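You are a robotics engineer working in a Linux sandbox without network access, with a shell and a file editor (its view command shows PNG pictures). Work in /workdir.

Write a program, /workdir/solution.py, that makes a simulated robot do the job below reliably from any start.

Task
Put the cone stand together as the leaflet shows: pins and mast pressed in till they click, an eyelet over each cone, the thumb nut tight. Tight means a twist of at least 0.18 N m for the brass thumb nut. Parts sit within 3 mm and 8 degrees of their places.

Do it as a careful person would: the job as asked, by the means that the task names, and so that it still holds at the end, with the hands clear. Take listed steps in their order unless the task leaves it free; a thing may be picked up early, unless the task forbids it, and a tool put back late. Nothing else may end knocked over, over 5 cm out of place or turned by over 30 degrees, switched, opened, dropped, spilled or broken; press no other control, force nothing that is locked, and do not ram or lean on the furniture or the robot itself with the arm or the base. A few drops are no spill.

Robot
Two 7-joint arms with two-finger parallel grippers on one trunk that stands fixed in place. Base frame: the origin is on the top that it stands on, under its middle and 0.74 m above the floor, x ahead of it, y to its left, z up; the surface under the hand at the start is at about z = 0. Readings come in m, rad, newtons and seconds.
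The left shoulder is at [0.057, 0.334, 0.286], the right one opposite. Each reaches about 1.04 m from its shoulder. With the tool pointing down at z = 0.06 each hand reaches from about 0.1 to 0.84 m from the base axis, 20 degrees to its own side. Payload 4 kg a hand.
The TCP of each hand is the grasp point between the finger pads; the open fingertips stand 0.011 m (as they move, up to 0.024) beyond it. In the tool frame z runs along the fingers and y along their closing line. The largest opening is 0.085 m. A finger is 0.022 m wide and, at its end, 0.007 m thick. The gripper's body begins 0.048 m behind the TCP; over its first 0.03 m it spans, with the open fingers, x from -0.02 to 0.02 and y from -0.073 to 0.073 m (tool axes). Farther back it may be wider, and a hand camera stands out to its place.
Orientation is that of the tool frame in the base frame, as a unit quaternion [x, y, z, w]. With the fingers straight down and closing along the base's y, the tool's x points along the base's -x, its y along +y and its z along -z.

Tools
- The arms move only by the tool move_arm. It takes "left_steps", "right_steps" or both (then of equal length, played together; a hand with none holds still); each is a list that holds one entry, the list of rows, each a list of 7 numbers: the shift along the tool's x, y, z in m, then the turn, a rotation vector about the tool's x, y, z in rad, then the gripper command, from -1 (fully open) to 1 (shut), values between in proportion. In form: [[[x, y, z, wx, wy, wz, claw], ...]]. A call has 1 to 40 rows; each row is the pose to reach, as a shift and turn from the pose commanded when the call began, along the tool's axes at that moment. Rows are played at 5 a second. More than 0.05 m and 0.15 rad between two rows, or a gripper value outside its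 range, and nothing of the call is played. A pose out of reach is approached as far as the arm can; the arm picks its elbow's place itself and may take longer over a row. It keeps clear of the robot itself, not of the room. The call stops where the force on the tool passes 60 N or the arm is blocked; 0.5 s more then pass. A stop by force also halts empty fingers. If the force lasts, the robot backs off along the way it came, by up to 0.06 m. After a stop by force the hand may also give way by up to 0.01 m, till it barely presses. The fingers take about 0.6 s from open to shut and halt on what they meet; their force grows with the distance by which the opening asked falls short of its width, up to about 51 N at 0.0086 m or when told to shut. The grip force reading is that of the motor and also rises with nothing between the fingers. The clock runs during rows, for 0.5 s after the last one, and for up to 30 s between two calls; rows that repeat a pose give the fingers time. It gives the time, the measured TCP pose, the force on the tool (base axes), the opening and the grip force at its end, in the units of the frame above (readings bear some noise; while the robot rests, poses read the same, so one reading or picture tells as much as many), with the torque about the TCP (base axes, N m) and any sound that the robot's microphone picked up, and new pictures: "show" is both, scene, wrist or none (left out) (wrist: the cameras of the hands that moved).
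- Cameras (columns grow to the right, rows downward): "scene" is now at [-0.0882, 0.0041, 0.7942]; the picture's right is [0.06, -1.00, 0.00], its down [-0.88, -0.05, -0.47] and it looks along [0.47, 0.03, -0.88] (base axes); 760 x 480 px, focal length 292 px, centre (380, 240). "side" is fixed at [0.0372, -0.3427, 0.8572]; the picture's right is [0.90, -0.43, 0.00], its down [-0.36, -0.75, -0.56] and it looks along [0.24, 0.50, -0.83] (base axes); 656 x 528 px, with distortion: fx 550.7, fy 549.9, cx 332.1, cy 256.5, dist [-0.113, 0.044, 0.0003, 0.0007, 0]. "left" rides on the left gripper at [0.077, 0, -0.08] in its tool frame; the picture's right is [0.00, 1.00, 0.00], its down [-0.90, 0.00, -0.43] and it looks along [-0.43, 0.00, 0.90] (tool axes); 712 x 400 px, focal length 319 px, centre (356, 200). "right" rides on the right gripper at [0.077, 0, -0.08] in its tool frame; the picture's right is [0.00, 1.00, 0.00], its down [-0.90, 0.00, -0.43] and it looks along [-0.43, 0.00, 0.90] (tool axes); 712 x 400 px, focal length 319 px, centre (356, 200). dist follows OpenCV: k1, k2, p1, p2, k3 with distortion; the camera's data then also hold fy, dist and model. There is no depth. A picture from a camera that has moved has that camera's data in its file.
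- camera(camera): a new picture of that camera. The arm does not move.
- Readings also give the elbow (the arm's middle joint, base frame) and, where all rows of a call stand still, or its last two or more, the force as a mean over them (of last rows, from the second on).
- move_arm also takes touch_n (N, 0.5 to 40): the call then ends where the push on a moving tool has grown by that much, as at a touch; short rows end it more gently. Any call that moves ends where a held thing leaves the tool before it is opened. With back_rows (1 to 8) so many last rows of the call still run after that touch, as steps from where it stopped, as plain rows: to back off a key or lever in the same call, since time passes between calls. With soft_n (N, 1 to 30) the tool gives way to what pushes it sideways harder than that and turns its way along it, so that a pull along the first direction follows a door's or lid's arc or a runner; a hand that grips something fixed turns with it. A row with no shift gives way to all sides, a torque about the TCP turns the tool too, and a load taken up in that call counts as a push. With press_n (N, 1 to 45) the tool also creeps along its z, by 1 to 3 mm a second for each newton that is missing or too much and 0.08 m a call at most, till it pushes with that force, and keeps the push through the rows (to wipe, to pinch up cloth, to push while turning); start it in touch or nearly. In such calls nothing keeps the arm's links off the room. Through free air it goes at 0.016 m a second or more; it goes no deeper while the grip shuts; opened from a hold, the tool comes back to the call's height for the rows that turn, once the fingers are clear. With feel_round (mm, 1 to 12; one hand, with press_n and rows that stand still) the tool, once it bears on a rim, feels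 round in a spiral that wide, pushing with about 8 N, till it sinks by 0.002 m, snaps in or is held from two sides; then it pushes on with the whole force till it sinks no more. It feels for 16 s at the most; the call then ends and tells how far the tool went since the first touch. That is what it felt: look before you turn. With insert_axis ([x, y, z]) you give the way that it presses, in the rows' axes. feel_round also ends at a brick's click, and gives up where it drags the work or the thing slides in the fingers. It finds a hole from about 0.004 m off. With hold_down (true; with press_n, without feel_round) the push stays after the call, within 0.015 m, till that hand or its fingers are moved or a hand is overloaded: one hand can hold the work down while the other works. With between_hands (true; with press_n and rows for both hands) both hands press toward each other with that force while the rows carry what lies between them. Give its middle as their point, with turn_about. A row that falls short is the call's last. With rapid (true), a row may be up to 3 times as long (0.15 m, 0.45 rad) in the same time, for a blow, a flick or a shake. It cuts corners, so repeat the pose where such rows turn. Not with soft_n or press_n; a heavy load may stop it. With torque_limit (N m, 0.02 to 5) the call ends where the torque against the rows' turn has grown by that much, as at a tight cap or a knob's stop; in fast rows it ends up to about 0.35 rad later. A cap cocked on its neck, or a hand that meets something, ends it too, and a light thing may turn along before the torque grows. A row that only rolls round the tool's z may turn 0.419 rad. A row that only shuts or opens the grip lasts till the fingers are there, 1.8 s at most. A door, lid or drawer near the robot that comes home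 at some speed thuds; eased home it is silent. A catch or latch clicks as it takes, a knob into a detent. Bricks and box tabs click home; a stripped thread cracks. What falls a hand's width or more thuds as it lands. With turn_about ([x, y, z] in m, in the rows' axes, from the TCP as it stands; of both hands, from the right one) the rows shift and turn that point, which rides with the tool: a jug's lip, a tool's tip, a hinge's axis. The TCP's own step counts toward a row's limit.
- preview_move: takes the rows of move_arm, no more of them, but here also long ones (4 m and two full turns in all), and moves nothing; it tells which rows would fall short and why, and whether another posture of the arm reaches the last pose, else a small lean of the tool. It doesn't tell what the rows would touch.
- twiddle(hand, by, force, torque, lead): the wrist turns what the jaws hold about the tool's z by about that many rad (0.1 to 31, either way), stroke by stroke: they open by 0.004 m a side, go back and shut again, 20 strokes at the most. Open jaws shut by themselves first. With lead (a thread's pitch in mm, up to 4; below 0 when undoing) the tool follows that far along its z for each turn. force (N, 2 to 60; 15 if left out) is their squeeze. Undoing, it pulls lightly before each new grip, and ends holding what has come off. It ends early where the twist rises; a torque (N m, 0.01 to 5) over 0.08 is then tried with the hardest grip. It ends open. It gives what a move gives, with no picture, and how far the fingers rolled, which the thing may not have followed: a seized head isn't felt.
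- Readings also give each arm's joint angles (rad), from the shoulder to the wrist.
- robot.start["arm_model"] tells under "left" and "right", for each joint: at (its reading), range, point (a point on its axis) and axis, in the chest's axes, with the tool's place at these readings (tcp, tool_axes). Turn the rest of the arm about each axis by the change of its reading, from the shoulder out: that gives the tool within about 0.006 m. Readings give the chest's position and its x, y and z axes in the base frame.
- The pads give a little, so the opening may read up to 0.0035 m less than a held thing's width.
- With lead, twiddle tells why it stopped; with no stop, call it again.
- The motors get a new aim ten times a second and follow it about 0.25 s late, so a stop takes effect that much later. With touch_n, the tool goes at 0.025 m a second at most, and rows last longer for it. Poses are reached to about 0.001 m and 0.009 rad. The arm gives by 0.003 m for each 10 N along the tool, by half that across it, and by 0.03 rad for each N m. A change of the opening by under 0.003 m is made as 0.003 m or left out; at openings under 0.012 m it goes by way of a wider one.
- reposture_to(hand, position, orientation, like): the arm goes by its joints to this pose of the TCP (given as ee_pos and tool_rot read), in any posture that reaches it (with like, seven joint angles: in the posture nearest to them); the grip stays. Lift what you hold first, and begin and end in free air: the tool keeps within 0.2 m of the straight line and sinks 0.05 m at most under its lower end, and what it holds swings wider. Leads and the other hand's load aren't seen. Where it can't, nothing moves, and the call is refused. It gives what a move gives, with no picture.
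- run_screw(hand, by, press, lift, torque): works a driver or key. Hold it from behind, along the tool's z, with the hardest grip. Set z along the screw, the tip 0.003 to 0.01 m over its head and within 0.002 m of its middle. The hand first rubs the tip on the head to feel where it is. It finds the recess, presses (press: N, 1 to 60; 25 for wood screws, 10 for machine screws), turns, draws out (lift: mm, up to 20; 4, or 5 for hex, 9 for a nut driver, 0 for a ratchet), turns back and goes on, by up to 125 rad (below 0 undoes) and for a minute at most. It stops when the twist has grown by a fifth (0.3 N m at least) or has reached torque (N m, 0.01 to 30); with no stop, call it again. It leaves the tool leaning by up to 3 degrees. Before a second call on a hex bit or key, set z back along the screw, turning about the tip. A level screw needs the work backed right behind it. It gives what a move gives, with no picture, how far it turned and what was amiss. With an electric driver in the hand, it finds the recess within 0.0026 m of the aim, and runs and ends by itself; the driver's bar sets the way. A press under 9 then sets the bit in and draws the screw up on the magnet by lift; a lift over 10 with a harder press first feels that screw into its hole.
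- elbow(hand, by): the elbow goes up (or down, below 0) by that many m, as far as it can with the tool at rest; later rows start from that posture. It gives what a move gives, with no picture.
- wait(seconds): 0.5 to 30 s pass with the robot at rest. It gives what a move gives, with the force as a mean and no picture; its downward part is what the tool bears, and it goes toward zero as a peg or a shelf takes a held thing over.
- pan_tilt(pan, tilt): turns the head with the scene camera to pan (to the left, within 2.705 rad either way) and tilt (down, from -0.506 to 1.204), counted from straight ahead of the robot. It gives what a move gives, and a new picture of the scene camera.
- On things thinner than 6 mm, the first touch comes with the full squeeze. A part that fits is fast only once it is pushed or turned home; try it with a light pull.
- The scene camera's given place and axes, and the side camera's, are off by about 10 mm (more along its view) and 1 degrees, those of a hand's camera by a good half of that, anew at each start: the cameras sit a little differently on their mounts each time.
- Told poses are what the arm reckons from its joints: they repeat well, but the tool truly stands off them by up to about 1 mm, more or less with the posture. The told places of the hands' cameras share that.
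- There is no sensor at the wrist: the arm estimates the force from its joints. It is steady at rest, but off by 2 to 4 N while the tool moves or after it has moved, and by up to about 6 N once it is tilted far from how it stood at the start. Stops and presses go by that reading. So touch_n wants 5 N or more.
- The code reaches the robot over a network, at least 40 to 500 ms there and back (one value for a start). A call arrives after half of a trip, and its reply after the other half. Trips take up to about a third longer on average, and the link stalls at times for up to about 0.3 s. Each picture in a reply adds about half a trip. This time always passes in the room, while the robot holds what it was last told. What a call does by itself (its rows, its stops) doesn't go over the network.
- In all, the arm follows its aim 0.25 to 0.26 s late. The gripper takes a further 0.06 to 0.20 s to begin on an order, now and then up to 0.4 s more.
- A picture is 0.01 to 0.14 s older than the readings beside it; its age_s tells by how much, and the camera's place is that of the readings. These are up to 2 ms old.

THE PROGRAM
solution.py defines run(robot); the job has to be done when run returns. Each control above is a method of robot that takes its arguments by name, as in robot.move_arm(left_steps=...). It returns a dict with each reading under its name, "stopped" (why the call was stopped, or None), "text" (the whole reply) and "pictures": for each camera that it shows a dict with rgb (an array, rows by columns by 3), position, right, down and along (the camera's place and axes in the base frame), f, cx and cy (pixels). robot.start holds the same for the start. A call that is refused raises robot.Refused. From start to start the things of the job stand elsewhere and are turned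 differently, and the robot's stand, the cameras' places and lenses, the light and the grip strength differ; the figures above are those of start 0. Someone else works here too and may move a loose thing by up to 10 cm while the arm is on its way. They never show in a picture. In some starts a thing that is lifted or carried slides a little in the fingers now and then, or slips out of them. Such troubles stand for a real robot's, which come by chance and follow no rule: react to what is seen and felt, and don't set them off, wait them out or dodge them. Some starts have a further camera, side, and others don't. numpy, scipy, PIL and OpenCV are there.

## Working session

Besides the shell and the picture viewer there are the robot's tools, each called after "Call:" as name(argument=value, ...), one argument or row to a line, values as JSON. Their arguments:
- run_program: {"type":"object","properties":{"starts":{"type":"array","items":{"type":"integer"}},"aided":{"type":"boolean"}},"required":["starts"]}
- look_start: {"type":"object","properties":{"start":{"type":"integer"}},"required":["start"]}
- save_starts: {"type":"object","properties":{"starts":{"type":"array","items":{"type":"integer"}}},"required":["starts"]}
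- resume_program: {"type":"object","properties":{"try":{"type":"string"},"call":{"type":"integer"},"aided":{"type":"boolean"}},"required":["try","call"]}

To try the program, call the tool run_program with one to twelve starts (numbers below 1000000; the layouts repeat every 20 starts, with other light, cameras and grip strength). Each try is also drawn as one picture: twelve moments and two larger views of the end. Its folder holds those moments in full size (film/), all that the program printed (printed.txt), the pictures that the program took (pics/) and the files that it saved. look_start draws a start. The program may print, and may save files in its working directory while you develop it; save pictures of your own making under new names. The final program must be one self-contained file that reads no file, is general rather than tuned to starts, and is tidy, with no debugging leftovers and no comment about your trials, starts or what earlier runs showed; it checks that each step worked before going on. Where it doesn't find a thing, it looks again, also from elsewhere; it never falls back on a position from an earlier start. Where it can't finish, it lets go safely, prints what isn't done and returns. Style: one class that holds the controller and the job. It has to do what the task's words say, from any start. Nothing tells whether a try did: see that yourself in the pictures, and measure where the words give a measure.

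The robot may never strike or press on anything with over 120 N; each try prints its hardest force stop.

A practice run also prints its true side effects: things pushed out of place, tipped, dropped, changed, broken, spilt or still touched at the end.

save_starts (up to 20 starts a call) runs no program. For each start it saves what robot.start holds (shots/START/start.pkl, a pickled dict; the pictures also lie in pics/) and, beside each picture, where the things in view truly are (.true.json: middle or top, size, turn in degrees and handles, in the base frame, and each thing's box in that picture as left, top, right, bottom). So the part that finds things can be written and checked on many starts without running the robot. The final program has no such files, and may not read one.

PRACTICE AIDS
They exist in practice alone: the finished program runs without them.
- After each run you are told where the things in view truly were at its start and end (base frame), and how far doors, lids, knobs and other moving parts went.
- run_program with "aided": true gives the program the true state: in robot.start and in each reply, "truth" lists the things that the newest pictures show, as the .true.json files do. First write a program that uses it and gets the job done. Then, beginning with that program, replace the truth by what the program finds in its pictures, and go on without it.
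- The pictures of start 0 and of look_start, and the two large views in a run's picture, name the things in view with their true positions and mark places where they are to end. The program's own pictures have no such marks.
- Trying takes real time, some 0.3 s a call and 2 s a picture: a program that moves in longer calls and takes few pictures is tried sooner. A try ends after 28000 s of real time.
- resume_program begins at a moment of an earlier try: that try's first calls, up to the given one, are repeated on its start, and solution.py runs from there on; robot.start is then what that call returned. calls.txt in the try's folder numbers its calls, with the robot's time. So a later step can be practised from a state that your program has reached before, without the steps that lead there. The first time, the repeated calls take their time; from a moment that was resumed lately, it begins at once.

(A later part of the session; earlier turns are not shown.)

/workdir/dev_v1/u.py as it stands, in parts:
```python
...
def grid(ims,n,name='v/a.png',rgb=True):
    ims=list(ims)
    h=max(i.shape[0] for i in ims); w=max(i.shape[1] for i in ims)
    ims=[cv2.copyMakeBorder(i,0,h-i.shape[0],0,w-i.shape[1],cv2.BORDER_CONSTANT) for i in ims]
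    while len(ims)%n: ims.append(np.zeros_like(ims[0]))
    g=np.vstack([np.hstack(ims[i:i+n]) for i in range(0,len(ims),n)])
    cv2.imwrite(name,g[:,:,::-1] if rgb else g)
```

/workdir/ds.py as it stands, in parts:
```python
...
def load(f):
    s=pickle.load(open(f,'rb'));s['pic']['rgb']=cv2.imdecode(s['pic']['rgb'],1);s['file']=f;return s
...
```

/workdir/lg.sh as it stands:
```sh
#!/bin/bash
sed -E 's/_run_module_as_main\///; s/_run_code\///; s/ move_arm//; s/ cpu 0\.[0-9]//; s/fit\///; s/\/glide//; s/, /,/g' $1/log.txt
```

```bash
cd /workdir && ls runs runs/011_start7 && cat runs/011_start7/printed.txt; ./lg.sh runs/011_start7 | cut -c1-230 | sed -n 1,120p
```

```text
runs:
002_start3
003_start3
004_start3
005_start3
006_start3
007_start3
008_start3
009_start0
009_start1
010_start10
010_start2
010_start4
010_start5
010_start6
010_start7
010_start8
010_start9
011_start12
011_start13
011_start14
011_start15
011_start16
011_start17
011_start18
011_start19
011_start3
011_start5
011_start6
011_start7

runs/011_start7:
calls.txt
film
film.png
log.txt
pics
printed.txt
shot001.pkl
shot002.pkl
shot003.pkl
shot004.pkl
shot005.pkl
shot006.pkl
shot007.pkl
shot008.pkl
shot009.pkl
shot010.pkl
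shot011.pkl
shot012.pkl
shot013.pkl
shot014.pkl
shot015.pkl
shot016.pkl
shot017.pkl
shot018.pkl
shot019.pkl
shot020.pkl
shot021.pkl
shot022.pkl
shot023.pkl
shot024.pkl
shot025.pkl
shot026.pkl
shot027.pkl
shot028.pkl
shot029.pkl
shot030.pkl
shot031.pkl
shot032.pkl
shot033.pkl
shot034.pkl
shot035.pkl
shot036.pkl
shot037.pkl
shot038.pkl
shot039.pkl
shot040.pkl
shot041.pkl
shot042.pkl
shot043.pkl
shot044.pkl
shot045.pkl
shot046.pkl
shot047.pkl
shot048.pkl
shot049.pkl
shot050.pkl
shot051.pkl
shot052.pkl
solution.py
start.pkl
second pin NO CLICK
red cone: the right hand has no free way. call 71
gold cone: the gold cone slipped out of the fingers. call 110
twist 0.24 t 682.6
1 t 10 cpu 7.9 pick/make_room/travel/take_posture reposture_to r  [0.3592,-0.2103,0.34] w 0.0852 F [0.8,0.8,0.0] Mz -0.02 dq 0.04 q [0.415,0.031,0.044,1.721,-0.003,1.389,1.721] 
2 t 14 pick/calibrate/travel/take_posture reposture_to l  [0.2886,0.0729,0.2503] w 0.0852 F [0.4,-0.7,1.0] Mz -0.01 dq 0.06 q [0.789,0.154,-0.063,1.885,0.016,1.103,-2.253] 
3 shot 1 left pick/calibrate/look
4 t 20 cpu 1.1 pick/calibrate/travel/take_posture reposture_to l  [0.2862,0.0491,0.1298] w 0.0852 F [-0.4,-0.6,0.8] Mz 0.01 dq 0.03 q [0.866,0.38,-0.03,2.046,0.016,0.719,-0.909] 
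5 shot 2 left pick/calibrate/look
6 t 26 pick/calibrate/travel/take_posture reposture_to l  [0.3287,0.0829,0.2102] w 0.0852 F [0.2,-1.1,0.9] Mz 0.03 dq 0.05 q [0.696,0.251,-0.054,1.906,0.017,0.986,0.637] 
7 shot 3 left pick/calibrate/look
8 t 32 pick/calibrate/travel/take_posture reposture_to l  [0.2883,0.0491,0.1302] w 0.0852 F [-0.6,-0.9,1.1] Mz -0.03 dq 0.04 q [0.859,0.382,-0.035,2.044,0.021,0.719,2.231] 
9 shot 4 left pick/calibrate/look
10 t 38 cpu 3.5 pick/close_in/set_fingers l  [0.2884,0.049,0.1303] w 0.0281 F [-0.6,-1.3,1.1] Mz -0.03  
11 t 53 pick/close_in/travel/take_posture reposture_to l  [0.3192,0.322,0.2415] w 0.0281 F [-0.2,-1.4,0.2] Mz 0.03 dq 0.04 q [0.485,-0.049,0.438,2.133,0.028,1.054,-2.733] 
12 t 55 pick/close_in/travel/reach l  [0.3185,0.3216,0.1817] w 0.0281 F [0.2,-0.9,0.5] Mz -0.06  
13 shot 5 left pick/close_in/look
14 t 57 pick/close_in/reach l  [0.3135,0.3206,0.1288] w 0.0281 F [0.8,-1.2,0.9] Mz 0.03  
15 shot 6 left pick/close_in/look
16 t 58 pick/close_in/reach l  [0.3139,0.3208,0.1286] w 0.0281 F [0.6,-1.2,0.9] Mz 0.0  
17 t 62 pick/lower l {'touch_n': 10} [0.3142,0.3208,0.0619] w 0.0281 F [0.0,-1.7,1.0] Mz 0.07  
18 t 64 pick/set_fingers l  [0.3141,0.3208,0.0618] w 0.0079 F [0.2,-1.7,1.0] Mz 0.08  
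19 t 66 pick l  [0.3139,0.3211,0.1168] w 0.0079 F [0.5,-1.4,1.4] Mz -0.03  
20 t 69 line_up/travel/reach l  [0.3135,0.3214,0.2167] w 0.0079 F [0.0,-1.1,-1.0] Mz -0.04  
21 t 72 line_up/travel/take_posture reposture_to l  [0.2436,0.1087,0.1337] w 0.0079 F [0.2,-0.7,0.4] Mz 0.0 dq 0.04 q [0.843,0.237,-0.038,2.264,0.017,0.637,-1.738] 
22 t 74 line_up/travel/reach l  [0.2442,0.1093,0.1042] w 0.0079 F [0.7,-0.6,1.8] Mz 0.06  
23 shot 7 left line_up/look
24 t 75 line_up/reach l  [0.2438,0.1106,0.0701] w 0.0079 F [0.1,-1.2,1.2] Mz 0.0  
25 shot 8 left line_up/look
26 t 77 line_up/reach l  [0.2441,0.1103,0.0704] w 0.0079 F [-0.6,-1.6,0.9] Mz 0.01  
27 t 79 set_in/sink/press l {'press_n': 7} [0.2439,0.1106,0.0615] w 0.0079 F [-1.0,-0.9,5.5] Mz 0.05  
28 t 81 set_in/sink/press l {'press_n': 7} [0.2439,0.1106,0.0614] w 0.0079 F [-0.9,-0.8,6.6] Mz 0.05  
29 t 84 set_in/sink/press l {'press_n': 16} [0.2439,0.1106,0.0581] w 0.0079 F [-2.0,0.7,17.3] Mz 0.05  
30 t 86 set_in/sink/press l {'press_n': 16} [0.2439,0.1105,0.0581] w 0.0079 F [-2.1,0.8,18.1] Mz 0.04  
31 t 88 press_home/sink/press l {'press_n': 30} [0.2441,0.1105,0.0564] w 0.0079 F [-3.5,2.9,32.0] Mz 0.05  
32 t 90 press_home/sink/press l {'press_n': 30} [0.2441,0.1105,0.0564] w 0.0079 F [-3.2,2.4,29.1] Mz 0.07  
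33 t 92 press_home/sink/press l {'press_n': 45} [0.2439,0.1102,0.05] w 0.0079 F [-3.8,3.4,45.5] Mz 0.06  heard: snap
34 t 95 press l {'press_n': 3} [0.2439,0.1102,0.05] w 0.0079 F [0.0,-1.9,3.9] Mz 0.06  
35 t 96 let_go/set_fingers l  [0.2441,0.11,0.0496] w 0.0283 F [1.2,-1.9,2.7] Mz 0.11  
36 t 98 let_go/reach l  [0.2442,0.1104,0.1292] w 0.0283 F [0.1,-1.1,-0.8] Mz 0.02  
37 shot 9 left confirm/look
first pin left sup 0.90 [-0.   0.  -0.8] t 98.0
38 t 102 cpu 2.5 pick/close_in/travel/reach l  [0.2438,0.1107,0.1595] w 0.0283 F [1.2,-0.6,1.0] Mz -0.01  
39 t 106 pick/close_in/travel/take_posture reposture_to l  [0.361,0.3198,0.2838] w 0.0283 F [0.4,-1.9,-0.4] Mz 0.05 dq 0.12 q [-0.36,-0.068,0.115,2.136,-0.557,1.093,-1.401] 
40 t 108 pick/close_in/travel/reach l  [0.361,0.319,0.1839] w 0.0283 F [-0.1,-1.7,0.6] Mz 0.09  
41 shot 10 left pick/close_in/look
42 t 110 pick/close_in/reach l  [0.3617,0.3198,0.1311] w 0.0283 F [0.8,-0.7,0.6] Mz 0.03  
43 shot 11 left pick/close_in/look
44 t 111 pick/close_in/reach l  [0.3617,0.3198,0.1313] w 0.0283 F [0.8,-0.6,0.6] Mz 0.02  
45 t 116 pick/lower l {'touch_n': 10} [0.3622,0.3195,0.064] w 0.0283 F [-1.3,-2.2,0.3] Mz 0.2  
46 t 117 pick/set_fingers l  [0.3621,0.3192,0.064] w 0.0079 F [-1.5,-2.2,0.4] Mz 0.24  
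47 t 119 pick l  [0.3622,0.3196,0.119] w 0.0079 F [1.2,-0.6,0.0] Mz 0.02  
48 t 123 line_up/travel/reach l  [0.3617,0.3198,0.3091] w 0.0079 F [0.1,-1.5,-0.8] Mz 0.03  
49 t 126 line_up/travel/take_posture reposture_to l  [0.3318,0.0456,0.1654] w 0.0079 F [-0.8,-1.3,-0.4] Mz 0.05 dq 0.02 q [0.408,0.4,-0.019,2.018,-0.658,0.866,-1.054] 
50 t 127 line_up/travel/reach l  [0.3315,0.046,0.1057] w 0.0079 F [-0.7,-0.4,0.5] Mz 0.05  
51 shot 12 left line_up/look
52 t 129 line_up/reach l  [0.3314,0.0466,0.0725] w 0.0079 F [-0.4,-0.9,0.6] Mz 0.04  
53 shot 13 left line_up/look
54 t 132 set_in/sink/press l {'press_n': 7} [0.3319,0.0468,0.0723] w 0.0079 F [-1.0,0.0,5.9] Mz 0.07  
55 t 134 set_in/sink/press l {'press_n': 16} [0.3335,0.0474,0.0715] w 0.0079 F [-0.1,2.8,17.2] Mz 0.02  
56 t 137 set_in/sink/press l {'press_n': 16} [0.3335,0.0474,0.0714] w 0.0079 F [0.2,2.6,14.8] Mz 0.01  
57 t 144 set_in/stir/press l {'press_n': 6} [0.3333,0.0476,0.0714] w 0.0079 F [0.8,1.1,5.1] Mz 0.07  
58 t 147 set_in/sink/press l {'press_n': 16} [0.3334,0.0477,0.0714] w 0.0079 F [-0.6,2.6,17.0] Mz 0.05  
59 t 155 set_in/stir/press l {'press_n': 6} [0.3336,0.0481,0.0713] w 0.0079 F [0.7,1.5,6.9] Mz -0.04  
60 t 157 set_in/sink/press l {'press_n': 16} [0.3337,0.0483,0.0712] w 0.0079 F [-0.3,2.6,16.6] Mz -0.04  
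61 t 166 set_in/press l {'press_n': 10,'feel_round': 5} [0.3345,0.0548,0.0633] w 0.0079 F [-0.5,-1.0,0.8] Mz 0.0  the left tool went since the first touch: [0.0009,0.0068,-0.0076] | stopped in row 2 (left hand): it sank and bears 
62 t 168 set_in/sink/press l {'press_n': 16} [0.3359,0.0563,0.062] w 0.0079 F [-1.1,4.6,15.8] Mz -0.05  
63 t 171 set_in/sink/press l {'press_n': 16} [0.336,0.0563,0.0619] w 0.0079 F [-1.1,4.6,15.8] Mz -0.04  
64 t 173 press_home/sink/press l {'press_n': 30} [0.3363,0.0567,0.0616] w 0.0079 F [-2.4,6.8,29.8] Mz -0.07  
65 t 175 press_home/sink/press l {'press_n': 45} [0.3369,0.057,0.0614] w 0.0079 F [-3.3,8.9,44.2] Mz -0.08  
66 t 177 press_home/press l {'press_n': 45} [0.3369,0.057,0.0614] w 0.0079 F [-2.3,9.6,44.5] Mz -0.1  
67 t 179 press_home l  [0.3367,0.0568,0.0615] w 0.0079 F [-0.5,-1.1,1.2] Mz -0.07  stops so far: 1,the hardest at 61 N | stopped in row 7 (left hand): the force on the tool passed its limit at 61 N (the readings are from after the
68 t 181 press l {'press_n': 3} [0.3367,0.0569,0.0615] w 0.0079 F [-0.4,-1.0,3.2] Mz -0.04  stops so far: 1,the hardest at 61 N
69 t 182 let_go/set_fingers l  [0.3365,0.0571,0.0603] w 0.0288 F [0.1,-0.6,0.9] Mz -0.03  stops so far: 1,the hardest at 61 N
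70 t 184 let_go/reach l  [0.3369,0.0574,0.1403] w 0.0288 F [-1.7,-0.7,-0.7] Mz 0.05  stops so far: 1,the hardest at 61 N
71 shot 14 left confirm/look
second pin left sup 0.15 [-0.   0.1 12.7] t 184.0
72 t 187 cpu 1.7 back_off/set_fingers l  [0.337,0.0574,0.1404] w 0.0288 F [-1.7,-0.7,-0.6] Mz 0.03  stops so far: 1,the hardest at 61 N
73 t 189 back_off l  [0.3372,0.0574,0.191] w 0.0288 F [0.1,-1.0,0.1] Mz -0.16  stops so far: 1,the hardest at 61 N
74 t 192 cpu 1.5 pick/make_room/travel/take_posture reposture_to r  [0.3597,-0.2095,0.4203] w 0.0852 F [1.4,0.2,-0.9] Mz 0.03 dq 0.04 q [0.414,0.023,0.038,1.475,-0.003,1.646,1.719] stops so far: 1,the hardest at 61 N
75 t 194 pick/close_in/set_fingers l  [0.3372,0.0575,0.1908] w 0.0628 F [0.0,-1.0,0.0] Mz -0.13  stops so far: 1,the hardest at 61 N
76 t 197 pick/close_in/travel/take_posture reposture_to l  [0.2047,-0.0822,0.1632] w 0.0628 F [-0.2,-0.5,1.1] Mz -0.13 dq 0.00 q [1.232,0.457,0.003,1.765,-0.005,0.916,-1.932] stops so far: 1,the hardest at 61 N
77 shot 15 left pick/close_in/look
78 t 199 pick/close_in/reach l  [0.2075,-0.0723,0.1018] w 0.0628 F [0.2,-1.7,1.3] Mz -0.04  stops so far: 1,the hardest at 61 N
79 shot 16 left pick/close_in/look
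80 t 201 pick/close_in/reach l  [0.2073,-0.0726,0.1017] w 0.0628 F [0.8,-1.1,1.0] Mz 0.04  stops so far: 1,the hardest at 61 N
81 t 204 pick/lower l {'touch_n': 10} [0.2075,-0.0727,0.0438] w 0.0628 F [0.3,-1.2,-0.2] Mz -0.02  stops so far: 1,the hardest at 61 N
82 t 207 pick/set_fingers l  [0.2076,-0.073,0.0441] w 0.0343 F [0.3,-1.3,-0.1] Mz -0.04  stops so far: 1,the hardest at 61 N
83 t 209 pick l  [0.2078,-0.073,0.0994] w 0.0343 F [0.1,-1.0,-0.9] Mz 0.06  stops so far: 1,the hardest at 61 N
84 t 211 cpu 1.1 line_up/make_room/travel/take_posture reposture_to r  [0.3598,-0.2094,0.42] w 0.0852 F [1.3,0.2,-0.7] Mz 0.03 dq 0.04 q [0.414,0.023,0.038,1.475,-0.003,1.646,1.719] stops so far: 1,the hardest at 61 N
85 t 217 line_up/travel/take_posture reposture_to l  [0.2453,0.1094,0.1968] w 0.0343 F [0.5,-2.3,0.2] Mz 0.02 dq 0.05 q [0.819,0.11,-0.051,2.142,0.003,0.897,-0.136] stops so far: 1,the hardest at 61 N
86 t 218 line_up/travel/reach l  [0.2451,0.1093,0.167] w 0.0343 F [1.0,-1.4,-0.4] Mz -0.03  stops so far: 1,the hardest at 61 N
87 shot 17 left line_up/look
88 t 220 line_up/reach l  [0.2448,0.1104,0.1337] w 0.0343 F [0.5,-1.7,-0.3] Mz 0.08  stops so far: 1,the hardest at 61 N
89 shot 18 left line_up/look
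90 t 221 line_up/reach l  [0.245,0.1102,0.1339] w 0.0343 F [0.4,-1.7,-0.3] Mz 0.06  stops so far: 1,the hardest at 61 N
91 t 225 set_in/lower l {'touch_n': 10} [0.245,0.1097,0.072] w 0.0343 F [0.3,-1.5,-0.5] Mz 0.08  stops so far: 1,the hardest at 61 N
92 t 228 set_in/sink/press l {'press_n': 7} [0.2448,0.1098,0.07] w 0.0343 F [0.1,-1.1,5.7] Mz 0.12  stops so far: 1,the hardest at 61 N
93 t 230 set_in/sink/press l {'press_n': 7} [0.2448,0.1098,0.07] w 0.0343 F [-0.2,-0.7,8.5] Mz 0.14  stops so far: 1,the hardest at 61 N
94 t 232 let_go/set_fingers l  [0.2447,0.11,0.07] w 0.0619 F [0.7,-1.6,0.0] Mz 0.16  stops so far: 1,the hardest at 61 N
95 t 233 let_go/reach l  [0.245,0.1102,0.1386] w 0.0619 F [1.1,-0.9,0.2] Mz 0.08  stops so far: 1,the hardest at 61 N
96 t 234 let_go/reach l  [0.2449,0.11,0.1404] w 0.0619 F [1.4,-0.7,-0.7] Mz 0.03  stops so far: 1,the hardest at 61 N
97 shot 19 left confirm/look
red cone left sup 0.86 [ 0.1  0.1 -0.3] t 234.2
98 t 236 pick/make_room/travel/take_posture reposture_to r  [0.3598,-0.2095,0.42] w 0.0852 F [1.4,0.2,-0.7] Mz 0.04 dq 0.04 q [0.414,0.023,0.038,1.475,-0.003,1.646,1.719] stops so far: 1,the hardest at 61 N
99 t 238 pick/close_in/travel/reach l  [0.2446,0.1105,0.1694] w 0.0619 F [0.4,-1.1,-0.1] Mz -0.01  stops so far: 1,the hardest at 61 N
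100 t 241 pick/close_in/travel/take_posture reposture_to l  [0.1403,-0.1658,0.2629] w 0.0619 F [-0.1,-0.2,0.4] Mz -0.03 dq 0.01 q [1.407,0.497,-0.002,1.34,0.002,1.309,-0.065] stops so far: 1,the hardest at 61 N
101 t 243 pick/close_in/travel/reach l  [0.1404,-0.1652,0.163] w 0.0619 F [0.8,-0.4,0.2] Mz 0.02  stops so far: 1,the hardest at 61 N
102 shot 20 left pick/close_in/look
103 t 245 pick/close_in/reach l  [0.1414,-0.1642,0.1015] w 0.0619 F [-0.3,-0.8,0.8] Mz 0.04  stops so far: 1,the hardest at 61 N
104 shot 21 left pick/close_in/look
105 t 246 pick/close_in/reach l  [0.1413,-0.1641,0.1013] w 0.0619 F [-0.1,-0.5,1.2] Mz 0.05  stops so far: 1,the hardest at 61 N
106 t 250 pick/lower l {'touch_n': 10} [0.1412,-0.1643,0.0429] w 0.0619 F [1.5,-1.4,1.2] Mz 0.03  stops so far: 1,the hardest at 61 N
107 t 252 pick/set_fingers l  [0.1412,-0.1643,0.043] w 0.0343 F [1.5,-1.3,1.3] Mz 0.02  stops so far: 1,the hardest at 61 N
108 t 254 pick l  [0.1411,-0.1642,0.0981] w 0.0343 F [0.4,-1.1,-0.6] Mz 0.03  stops so far: 1,the hardest at 61 N
109 t 256 cpu 1.0 line_up/make_room/travel/take_posture reposture_to r  [0.3598,-0.2095,0.42] w 0.0852 F [1.4,0.2,-0.8] Mz 0.03 dq 0.04 q [0.414,0.023,0.038,1.475,-0.003,1.646,1.719] stops so far: 1,the hardest at 61 N
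110 t 260 line_up/travel/take_posture reposture_to l  [0.2268,-0.0887,0.119] w 0.0 F [-0.3,-1.5,0.6] Mz -0.12 dq 1.65 q [0.984,0.581,-0.309,1.763,0.237,0.834,0.958] stops so far: 1,the hardest at 61 N | stopped (left hand): the he
111 t 262 back_off/set_fingers l  [0.2264,-0.089,0.119] w 0.03 F [0.1,-1.4,0.7] Mz -0.11  stops so far: 1,the hardest at 61 N
112 t 263 back_off l  [0.2263,-0.0892,0.1692] w 0.03 F [0.5,-0.1,1.1] Mz 0.01  stops so far: 1,the hardest at 61 N
113 shot 22 scene pick/find/lookouts/look
114 t 266 find/lookouts/make_room/travel/take_posture reposture_to r  [0.2822,-0.2803,0.4365] w 0.0852 F [1.7,0.2,0.1] Mz 0.03 dq 0.03 q [-0.075,-0.213,-0.157,1.625,-0.084,1.71,1.714] stops so far: 1,the hardest at 61 N
115 t 274 find/lookouts/make_room/travel/take_posture reposture_to r  [0.2099,-0.2903,0.4201] w 0.0852 F [1.4,0.7,-0.6] Mz 0.0 dq 0.01 q [-0.613,-0.44,-0.393,1.77,-0.169,1.78,-0.829] stops so far: 1,the hardest at 61 N
116 t 276 pick/find/lookouts/travel/take_posture reposture_to l  [0.2271,-0.0885,0.2798] w 0.03 F [0.2,-0.4,0.2] Mz -0.01 dq 0.01 q [1.187,0.363,-0.003,1.497,0.005,1.281,0.901] stops so far: 1,the hardest at 61 N
117 shot 23 left pick/find/lookouts/look
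```

```bash
cd /workdir && for d in runs/011_start*; do echo $d; grep -h " sup " $d/log.txt | tr '\n' ';'; echo; done; cat ds.py t4.py dev/u.py ev.py truth.py
```

```text
runs/011_start12
first pin right sup 0.79 [ 0.1  0.  -0.6] t 91.8;second pin right sup 0.86 [0.1 0.1 0. ] t 139.0;red cone right sup 0.86 [-0.  -0.1 -0.9] t 180.2;gold cone right sup 0.91 [ 0.1 -0.1  0.2] t 220.0;mast right sup 0.73 [-0.   0.1  0.4] t 265.6;guide bar right sup 0.83 [ 0.1 -0.  -0.2] t 301.2;thumb nut right sup 0.93 [-0.1  0.1 -0.7] t 537.8;
runs/011_start13
first pin left sup 0.70 [ 0.   0.1 -0.9] t 93.3;second pin left sup 0.80 [ 0.1  0.5 -0.9] t 142.2;red cone left sup 0.84 [-0.1  0.1 -1.1] t 211.9;gold cone left sup 0.84 [ 0.1 -0.   0. ] t 255.7;mast left sup 0.64 [-0.3  0.2 -2.1] t 302.6;guide bar left sup 0.78 [ 0.  -0.1 -0. ] t 345.8;thumb nut left sup 0.85 [-0.  -0.  -0.6] t 569.6;
runs/011_start14
first pin right sup 0.82 [ 0.1 -0.2 -1.3] t 91.4;second pin right sup 0.83 [ 0.2 -0.3 -0.4] t 138.2;red cone right sup 0.83 [-0.1 -0.1 -0.8] t 179.3;gold cone right sup 0.77 [ 0.3  0.  -1. ] t 221.5;mast right sup 0.62 [-0.  -0.1 -1. ] t 296.7;guide bar left sup 0.89 [-0.  -0.   0.9] t 361.2;thumb nut right sup 0.77 [ 0.  -0.  -0.7] t 622.6;
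runs/011_start15
first pin right sup 0.79 [ 0.2  0.  -0.9] t 94.1;second pin right sup 0.86 [ 0.3 -0.1 -0.7] t 151.8;red cone right sup 0.83 [ 0.   0.1 -0.7] t 201.6;gold cone right sup 0.87 [ 0.1 -0.2 -0.1] t 247.7;mast left sup 0.76 [-0.  -0.1 -0.8] t 332.3;guide bar left sup 0.82 [ 0.1 -0.1  0.7] t 383.6;thumb nut left sup 0.97 [ 0.1  0.  -0.7] t 629.0;
runs/011_start16
first pin right sup 0.78 [-0.  0.  0.] t 92.7;second pin right sup 0.85 [ 0.3 -0.2 -0.1] t 139.8;red cone right sup 0.90 [-0.  -0.2  0.1] t 184.7;gold cone right sup 0.88 [-0.1  0.2 -0.3] t 229.8;mast left sup 0.73 [-0.2  0.2 -3. ] t 309.1;guide bar left sup 0.84 [-0.1  0.1  0.4] t 356.2;thumb nut left sup 0.82 [-0.2 -0.1 -0.2] t 582.9;
runs/011_start17

runs/011_start18
first pin right sup 0.84 [ 0.1  0.  -0.4] t 85.3;second pin right sup 0.77 [ 0.1 -0.1  0.5] t 141.5;red cone right sup 0.88 [ 0.2 -0.1 -0.1] t 182.6;gold cone right sup 0.83 [ 0.  -0.1 -0. ] t 227.2;mast right sup 0.87 [-0.   0.3 -3.8] t 269.9;guide bar left sup 0.90 [-0.1 -0.1  0.8] t 343.9;thumb nut left sup 0.81 [-0.1 -0.   0.3] t 580.9;
runs/011_start19
first pin right sup 0.82 [ 0.1 -0.1 -0.4] t 84.3;second pin right sup 0.82 [ 0.2 -0.3  0.1] t 150.9;red cone right sup 0.89 [ 0.1  0.1 -0.3] t 196.6;gold cone right sup 0.86 [ 0.1 -0.4 -0.4] t 239.1;mast right sup 0.77 [-0.3 -0.1 -2.3] t 281.9;guide bar right sup 0.88 [-0.1 -0.2  0. ] t 324.8;
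runs/011_start3
first pin right sup 0.89 [ 0.   0.1 -0.7] t 94.2;second pin right sup 0.83 [ 0.1 -0.  -0.4] t 147.6;red cone right sup 0.90 [ 0.1 -0.1 -0.1] t 203.3;gold cone right sup 0.87 [-0.  -0.2 -0.2] t 246.8;mast left sup 0.83 [-0.3 -0.1 -4.3] t 351.0;guide bar left sup 0.74 [0.  0.  0.1] t 389.1;thumb nut right sup 0.98 [ 0.   0.3 -0.7] t 630.4;
runs/011_start5
first pin right sup 0.92 [ 0.1 -0.   0. ] t 97.6;second pin right sup 0.90 [-0.1 -0.2 -0.5] t 153.2;red cone right sup 0.91 [-0.1  0.2 -0. ] t 197.7;gold cone right sup 0.89 [ 0.1 -0.1 -0.3] t 243.2;mast right sup 0.79 [-0.2 -0.1 -3.5] t 283.9;guide bar right sup 0.84 [-0.1  0.2  0.5] t 318.7;thumb nut right sup 0.93 [ 0.3  0.  -0.9] t 583.3;
runs/011_start6
first pin left sup 0.82 [ 0.1 -0.  -0.5] t 94.5;second pin left sup 0.79 [ 0.3 -0.2 -0.5] t 158.6;red cone right sup 0.87 [ 0.1  0.1 -0.6] t 227.7;gold cone right sup 0.84 [ 0.1 -0.2 -0.2] t 268.5;mast right sup 0.74 [ 0.   0.  -0.1] t 313.3;guide bar left sup 0.82 [-0.  -0.  -0.5] t 358.3;thumb nut right sup 0.87 [ 0.1  0.1 -0.2] t 585.2;
runs/011_start7
first pin left sup 0.90 [-0.   0.  -0.8] t 98.0;second pin left sup 0.15 [-0.   0.1 12.7] t 184.0;red cone left sup 0.86 [ 0.1  0.1 -0.3] t 234.2;gold cone left sup 0.90 [ 0.2 -0.3 -3. ] t 316.6;mast left sup 0.76 [-0.2  0.1 -0.9] t 357.7;guide bar right sup 0.87 [ 0.1 -0.3  1.6] t 445.1;thumb nut right sup 0.98 [0.2 0.1 0.6] t 685.2;
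"""Saved pictures of runs."""
import glob,pickle,cv2,numpy as np
def load(f):
    s=pickle.load(open(f,'rb'));s['pic']['rgb']=cv2.imdecode(s['pic']['rgb'],1);s['file']=f;return s
def files(run): return sorted(glob.glob(f'{run}/shot*.pkl'))
exec(open('/workdir/ev.py').read())
exec(open('dev/e_motion.py').read()+open('dev/f_see.py').read())
import pickle
def setup(run):
    st=pickle.load(open(run+'/start.pkl','rb'));j=ConeStandJob(Rec(start=st));j.head_error=np.zeros(3);return j
def at(j,s):
    j.state.update(s['state']);j.things={k:Rec(**v) for k,v in s['things'].items()}
    return j.view_of(s['camera'],s['pic'])
def calib(j,shots,h):
    j.mounts.pop(h,None);fs=[j.locate('base',at(j,s),.1) for s in shots if s['camera']==h and 'calibrate' in s['tag']][-4:]
    if not fs: return
    f=j.adjust_mount(h,fs);f.each=[round(float(x.score),2) for x in fs]
    j.mounts[h]=f.mount;return f
def draw(v,rgb,items,z=3,pad=15):
    im=cv2.resize((255*(rgb/255.)**.7).astype(np.uint8),None,fx=z,fy=z,interpolation=cv2.INTER_CUBIC);al=[]
    for body,pose in items:
        m=match_edges(v,body,pose,1.5)
        if m is None: continue
        p=project(v,carry(pose,m.points));al.append(p)
        for q,o,s in zip((p+.5)*z-.5,m.offset,m.strength): cv2.circle(im,(int(q[0]*16),int(q[1]*16)),16,(0,255,255) if abs(o)<.7 and s>.3 else (255,0,255),-1,cv2.LINE_AA,4)
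    if not al: return im[:10,:10]
    al=np.vstack(al);a=np.maximum(al.min(0)-pad,0).astype(int)*z;b=(al.max(0)+pad).astype(int)*z
    return im[a[1]:b[1],a[0]:b[0]]
RUNS=['runs/009_start0','runs/009_start1']+[f'runs/010_start{i}' for i in (2,4,5,6,7,8,9,10)]
if __name__=='__main__':
  for run in RUNS:
    j=setup(run);shots=[load(f) for f in files(run)]
    for h in HANDS:
        f=calib(j,shots,h)
        if f: print(run,h,'mount',f.mount[:3,3]*1e3,np.degrees(turn_of(f.mount)),'base',(f.pose[:3,3]-j.place_of('base')[:3,3])[:2]*1e3,f'sup {f.support:.2f}',f.each)
import cv2,numpy as np,glob,pickle,os
def shots(run):
    return [pickle.load(open(f,'rb')) for f in sorted(glob.glob(f'{run}/shot*.pkl'))]
def crop(im,u,v,r,z):
    im=cv2.copyMakeBorder(im,r,r,r,r,cv2.BORDER_CONSTANT)
    return cv2.resize(im[v:v+2*r,u:u+2*r],None,fx=z,fy=z,interpolation=cv2.INTER_CUBIC)
def grid(ims,n,name='v/a.png',rgb=True):
    ims=list(ims)
    h=max(i.shape[0] for i in ims); w=max(i.shape[1] for i in ims)
    ims=[cv2.copyMakeBorder(i,0,h-i.shape[0],0,w-i.shape[1],cv2.BORDER_CONSTANT) for i in ims]
    while len(ims)%n: ims.append(np.zeros_like(ims[0]))
    g=np.vstack([np.hstack(ims[i:i+n]) for i in range(0,len(ims),n)])
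    cv2.imwrite(name,g[:,:,::-1] if rgb else g)
"""Helpers to try the vision on saved pictures."""
import sys,time,json
exec(''.join(open('/workdir/dev/'+f).read() for f in ('a_geom.py','b_parts.py','c_arm.py','d_sight.py')))
from truth import truth,start
from ds import files,load
from dev.u import grid
np.set_printoptions(precision=2,suppress=True,linewidth=200)
def toolpose(st,h): return frame(st[h+'_ee_pos'],Rotation.from_quat(st[h+'_tool_rot']).as_rotvec())
import json,glob,pickle
import numpy as np
SH={'cone stand base':'base','red thread cone':'red','gold thread cone':'gold','thread guide bar':'bar','brass thumb nut':'nut','parts block':'block','cone stand leaflet':'leaf','square mast':'mast','spool pin':'pin'}
def truth(s):
    T={}
    for f in glob.glob(f'shots/{s}/pics/*.true.json'):
        for t in json.load(open(f))['things']:
            T[(t['name'],tuple(t['centre']))]=t
    out={}
    for k in sorted(T):
        out.setdefault(SH.get(k[0],'other'),[]).append(T[k])
    return out
def start(s): return pickle.load(open(f'shots/{s}/start.pkl','rb'))
```

```bash
cd /workdir && cat > a1.py <<'E'
import sys
from ds import *
from dev.u import grid
run=sys.argv[1]; ns=[int(a) for a in sys.argv[2:]]
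ims=[]
for n in ns:
    s=load(f'{run}/shot{n:03d}.pkl'); ims.append(s['pic']['rgb'])
    print(n,s['camera'],s['tag'],s['call'])
    for t in s['truth'] or []:
        if 'puzzle' not in t['name']: print('   ',{k:v for k,v in t.items() if k not in('box',)})
grid(ims,2)
E
python3 a1.py runs/011_start7 10 11 12 13 14 | cut -c1-220
```

```text
10 left pick/close_in/look 41
    {'name': 'cone stand base', 'centre': [0.286, 0.074, 0.018], 'size': [0.17, 0.11, 0.035], 'yaw': -42.0, 'tilt': 0, 'foot_top_z': [0.0, 0.035]}
    {'name': 'red thread cone', 'centre': [0.207, -0.072, 0.033], 'size': [0.042, 0.041, 0.066], 'yaw': -103.0, 'tilt': 0, 'foot_top_z': [0.0, 0.066]}
    {'name': 'gold thread cone', 'centre': [0.141, -0.164, 0.033], 'size': [0.042, 0.041, 0.066], 'yaw': -56.0, 'tilt': 0, 'foot_top_z': [0.0, 0.066]}
    {'name': 'thread guide bar', 'centre': [0.055, 0.107, 0.005], 'size': [0.126, 0.02, 0.009], 'yaw': -41.0, 'tilt': 0, 'foot_top_z': [0.0, 0.009]}
    {'name': 'spool pin', 'centre': [0.245, 0.111, 0.048], 'size': [0.038, 0.038, 0.071], 'yaw': -27.0, 'tilt': 0, 'foot_top_z': [0.012, 0.083]}
    {'name': 'spool pin', 'centre': [0.368, 0.31, 0.057], 'size': [0.038, 0.038, 0.071], 'yaw': 78.0, 'tilt': 0, 'foot_top_z': [0.021, 0.092]}
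    {'name': 'square mast', 'centre': [0.421, 0.299, 0.101], 'size': [0.012, 0.012, 0.186], 'yaw': -102.0, 'tilt': 0, 'foot_top_z': [0.008, 0.194]}
    {'name': 'brass thumb nut', 'centre': [0.364, 0.159, 0.009], 'size': [0.025, 0.025, 0.017], 'yaw': 125.0, 'tilt': 0, 'foot_top_z': [0.0, 0.017]}
    {'name': 'parts block', 'centre': [0.368, 0.31, 0.016], 'size': [0.16, 0.06, 0.032], 'yaw': -12.0, 'tilt': 0, 'foot_top_z': [0.0, 0.032]}
    {'name': 'red small triangle patch', 'centre': [0.571, 0.485, 0.01], 'size': [0.046, 0.046, 0.019], 'yaw': -135.0, 'tilt': 0, 'foot_top_z': [0.0, 0.019]}
    {'name': 'cone stand leaflet', 'centre': [0.49, -0.058, 0.133], 'size': [0.42, 0.193, 0.265], 'yaw': -136.0, 'tilt': 0, 'foot_top_z': [0.0, 0.265]}
    {'name': 'yellow large triangle patch', 'centre': [0.665, 0.466, 0.01], 'size': [0.092, 0.048, 0.019], 'yaw': -138.0, 'tilt': 0, 'foot_top_z': [0.0, 0.019]}
    {'name': 'blue large triangle patch', 'centre': [0.704, 0.385, 0.01], 'size': [0.092, 0.048, 0.019], 'yaw': -133.0, 'tilt': 0, 'foot_top_z': [0.0, 0.019]}
    {'name': 'red small triangle patch', 'centre': [0.631, 0.545, 0.01], 'size': [0.046, 0.046, 0.019], 'yaw': -135.0, 'tilt': 0, 'foot_top_z': [0.0, 0.019]}
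    {'name': 'blue large triangle patch', 'centre': [0.775, 0.342, 0.01], 'size': [0.092, 0.048, 0.019], 'yaw': -133.0, 'tilt': 0, 'foot_top_z': [0.0, 0.019]}
11 left pick/close_in/look 43
    {'name': 'cone stand base', 'centre': [0.286, 0.074, 0.018], 'size': [0.17, 0.11, 0.035], 'yaw': -42.0, 'tilt': 0, 'foot_top_z': [0.0, 0.035]}
    {'name': 'red thread cone', 'centre': [0.207, -0.072, 0.033], 'size': [0.042, 0.041, 0.066], 'yaw': -103.0, 'tilt': 0, 'foot_top_z': [0.0, 0.066]}
    {'name': 'gold thread cone', 'centre': [0.141, -0.164, 0.033], 'size': [0.042, 0.041, 0.066], 'yaw': -56.0, 'tilt': 0, 'foot_top_z': [0.0, 0.066]}
    {'name': 'thread guide bar', 'centre': [0.055, 0.107, 0.005], 'size': [0.126, 0.02, 0.009], 'yaw': -41.0, 'tilt': 0, 'foot_top_z': [0.0, 0.009]}
    {'name': 'spool pin', 'centre': [0.245, 0.111, 0.048], 'size': [0.038, 0.038, 0.071], 'yaw': -27.0, 'tilt': 0, 'foot_top_z': [0.012, 0.083]}
    {'name': 'spool pin', 'centre': [0.368, 0.31, 0.057], 'size': [0.038, 0.038, 0.071], 'yaw': 78.0, 'tilt': 0, 'foot_top_z': [0.021, 0.092]}
    {'name': 'square mast', 'centre': [0.421, 0.299, 0.101], 'size': [0.012, 0.012, 0.186], 'yaw': -102.0, 'tilt': 0, 'foot_top_z': [0.008, 0.194]}
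    {'name': 'brass thumb nut', 'centre': [0.364, 0.159, 0.009], 'size': [0.025, 0.025, 0.017], 'yaw': 125.0, 'tilt': 0, 'foot_top_z': [0.0, 0.017]}
    {'name': 'parts block', 'centre': [0.368, 0.31, 0.016], 'size': [0.16, 0.06, 0.032], 'yaw': -12.0, 'tilt': 0, 'foot_top_z': [0.0, 0.032]}
    {'name': 'red small triangle patch', 'centre': [0.571, 0.485, 0.01], 'size': [0.046, 0.046, 0.019], 'yaw': -135.0, 'tilt': 0, 'foot_top_z': [0.0, 0.019]}
    {'name': 'cone stand leaflet', 'centre': [0.49, -0.058, 0.133], 'size': [0.42, 0.193, 0.265], 'yaw': -136.0, 'tilt': 0, 'foot_top_z': [0.0, 0.265]}
    {'name': 'yellow large triangle patch', 'centre': [0.665, 0.466, 0.01], 'size': [0.092, 0.048, 0.019], 'yaw': -138.0, 'tilt': 0, 'foot_top_z': [0.0, 0.019]}
    {'name': 'blue large triangle patch', 'centre': [0.704, 0.385, 0.01], 'size': [0.092, 0.048, 0.019], 'yaw': -133.0, 'tilt': 0, 'foot_top_z': [0.0, 0.019]}
    {'name': 'red small triangle patch', 'centre': [0.631, 0.545, 0.01], 'size': [0.046, 0.046, 0.019], 'yaw': -135.0, 'tilt': 0, 'foot_top_z': [0.0, 0.019]}
    {'name': 'blue large triangle patch', 'centre': [0.775, 0.342, 0.01], 'size': [0.092, 0.048, 0.019], 'yaw': -133.0, 'tilt': 0, 'foot_top_z': [0.0, 0.019]}
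12 left line_up/look 51
    {'name': 'cone stand base', 'centre': [0.286, 0.074, 0.018], 'size': [0.17, 0.11, 0.035], 'yaw': -42.0, 'tilt': 0, 'foot_top_z': [0.0, 0.035]}
    {'name': 'red thread cone', 'centre': [0.207, -0.072, 0.033], 'size': [0.042, 0.041, 0.066], 'yaw': -103.0, 'tilt': 0, 'foot_top_z': [0.0, 0.066]}
    {'name': 'gold thread cone', 'centre': [0.141, -0.164, 0.033], 'size': [0.042, 0.041, 0.066], 'yaw': -56.0, 'tilt': 0, 'foot_top_z': [0.0, 0.066]}
    {'name': 'thread guide bar', 'centre': [0.055, 0.107, 0.005], 'size': [0.126, 0.02, 0.009], 'yaw': -41.0, 'tilt': 0, 'foot_top_z': [0.0, 0.009]}
    {'name': 'spool pin', 'centre': [0.245, 0.111, 0.048], 'size': [0.038, 0.038, 0.071], 'yaw': -27.0, 'tilt': 0, 'foot_top_z': [0.012, 0.083]}
    {'name': 'spool pin', 'centre': [0.327, 0.037, 0.098], 'size': [0.038, 0.038, 0.071], 'yaw': 18.0, 'tilt': 0, 'foot_top_z': [0.063, 0.134]}
    {'name': 'square mast', 'centre': [0.421, 0.299, 0.101], 'size': [0.012, 0.012, 0.186], 'yaw': -102.0, 'tilt': 0, 'foot_top_z': [0.008, 0.194]}
    {'name': 'brass thumb nut', 'centre': [0.364, 0.159, 0.009], 'size': [0.025, 0.025, 0.017], 'yaw': 125.0, 'tilt': 0, 'foot_top_z': [0.0, 0.017]}
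    {'name': 'cone stand leaflet', 'centre': [0.49, -0.058, 0.133], 'size': [0.42, 0.193, 0.265], 'yaw': -136.0, 'tilt': 0, 'foot_top_z': [0.0, 0.265]}
    {'name': 'parts block', 'centre': [0.368, 0.31, 0.016], 'size': [0.16, 0.06, 0.032], 'yaw': -12.0, 'tilt': 0, 'foot_top_z': [0.0, 0.032]}
13 left line_up/look 53
    {'name': 'cone stand base', 'centre': [0.286, 0.074, 0.018], 'size': [0.17, 0.11, 0.035], 'yaw': -42.0, 'tilt': 0, 'foot_top_z': [0.0, 0.035]}
    {'name': 'red thread cone', 'centre': [0.207, -0.072, 0.033], 'size': [0.042, 0.041, 0.066], 'yaw': -103.0, 'tilt': 0, 'foot_top_z': [0.0, 0.066]}
    {'name': 'gold thread cone', 'centre': [0.141, -0.164, 0.033], 'size': [0.042, 0.041, 0.066], 'yaw': -56.0, 'tilt': 0, 'foot_top_z': [0.0, 0.066]}
    {'name': 'thread guide bar', 'centre': [0.055, 0.107, 0.005], 'size': [0.126, 0.02, 0.009], 'yaw': -41.0, 'tilt': 0, 'foot_top_z': [0.0, 0.009]}
    {'name': 'spool pin', 'centre': [0.245, 0.111, 0.048], 'size': [0.038, 0.038, 0.071], 'yaw': -27.0, 'tilt': 0, 'foot_top_z': [0.012, 0.083]}
    {'name': 'spool pin', 'centre': [0.333, 0.05, 0.053], 'size': [0.038, 0.038, 0.071], 'yaw': 22.0, 'tilt': 39, 'foot_top_z': [0.008, 0.097]}
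    {'name': 'square mast', 'centre': [0.421, 0.299, 0.101], 'size': [0.012, 0.012, 0.186], 'yaw': -102.0, 'tilt': 0, 'foot_top_z': [0.008, 0.194]}
    {'name': 'brass thumb nut', 'centre': [0.364, 0.159, 0.009], 'size': [0.025, 0.025, 0.017], 'yaw': 125.0, 'tilt': 0, 'foot_top_z': [0.0, 0.017]}
    {'name': 'cone stand leaflet', 'centre': [0.49, -0.058, 0.133], 'size': [0.42, 0.193, 0.265], 'yaw': -136.0, 'tilt': 0, 'foot_top_z': [0.0, 0.265]}
    {'name': 'parts block', 'centre': [0.368, 0.31, 0.016], 'size': [0.16, 0.06, 0.032], 'yaw': -12.0, 'tilt': 0, 'foot_top_z': [0.0, 0.032]}
14 left confirm/look 71
    {'name': 'cone stand base', 'centre': [0.286, 0.073, 0.018], 'size': [0.17, 0.11, 0.035], 'yaw': -42.0, 'tilt': 0, 'foot_top_z': [0.0, 0.035]}
    {'name': 'red thread cone', 'centre': [0.207, -0.072, 0.033], 'size': [0.042, 0.041, 0.066], 'yaw': -103.0, 'tilt': 0, 'foot_top_z': [0.0, 0.066]}
    {'name': 'gold thread cone', 'centre': [0.141, -0.164, 0.033], 'size': [0.042, 0.041, 0.066], 'yaw': -56.0, 'tilt': 0, 'foot_top_z': [0.0, 0.066]}
    {'name': 'thread guide bar', 'centre': [0.055, 0.107, 0.005], 'size': [0.126, 0.02, 0.009], 'yaw': -41.0, 'tilt': 0, 'foot_top_z': [0.0, 0.009]}
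    {'name': 'spool pin', 'centre': [0.245, 0.11, 0.048], 'size': [0.038, 0.038, 0.071], 'yaw': -27.0, 'tilt': 0, 'foot_top_z': [0.012, 0.083]}
    {'name': 'spool pin', 'centre': [0.319, 0.077, 0.023], 'size': [0.038, 0.038, 0.071], 'yaw': 11.0, 'tilt': 105, 'foot_top_z': [-0.012, 0.059]}
    {'name': 'square mast', 'centre': [0.421, 0.299, 0.101], 'size': [0.012, 0.012, 0.186], 'yaw': -102.0, 'tilt': 0, 'foot_top_z': [0.008, 0.194]}
    {'name': 'brass thumb nut', 'centre': [0.364, 0.159, 0.009], 'size': [0.025, 0.025, 0.017], 'yaw': 125.0, 'tilt': 0, 'foot_top_z': [0.0, 0.017]}
    {'name': 'cone stand leaflet', 'centre': [0.49, -0.058, 0.133], 'size': [0.42, 0.193, 0.265], 'yaw': -136.0, 'tilt': 0, 'foot_top_z': [0.0, 0.265]}
    {'name': 'parts block', 'centre': [0.368, 0.31, 0.016], 'size': [0.16, 0.06, 0.032], 'yaw': -12.0, 'tilt': 0, 'foot_top_z': [0.0, 0.032]}
```

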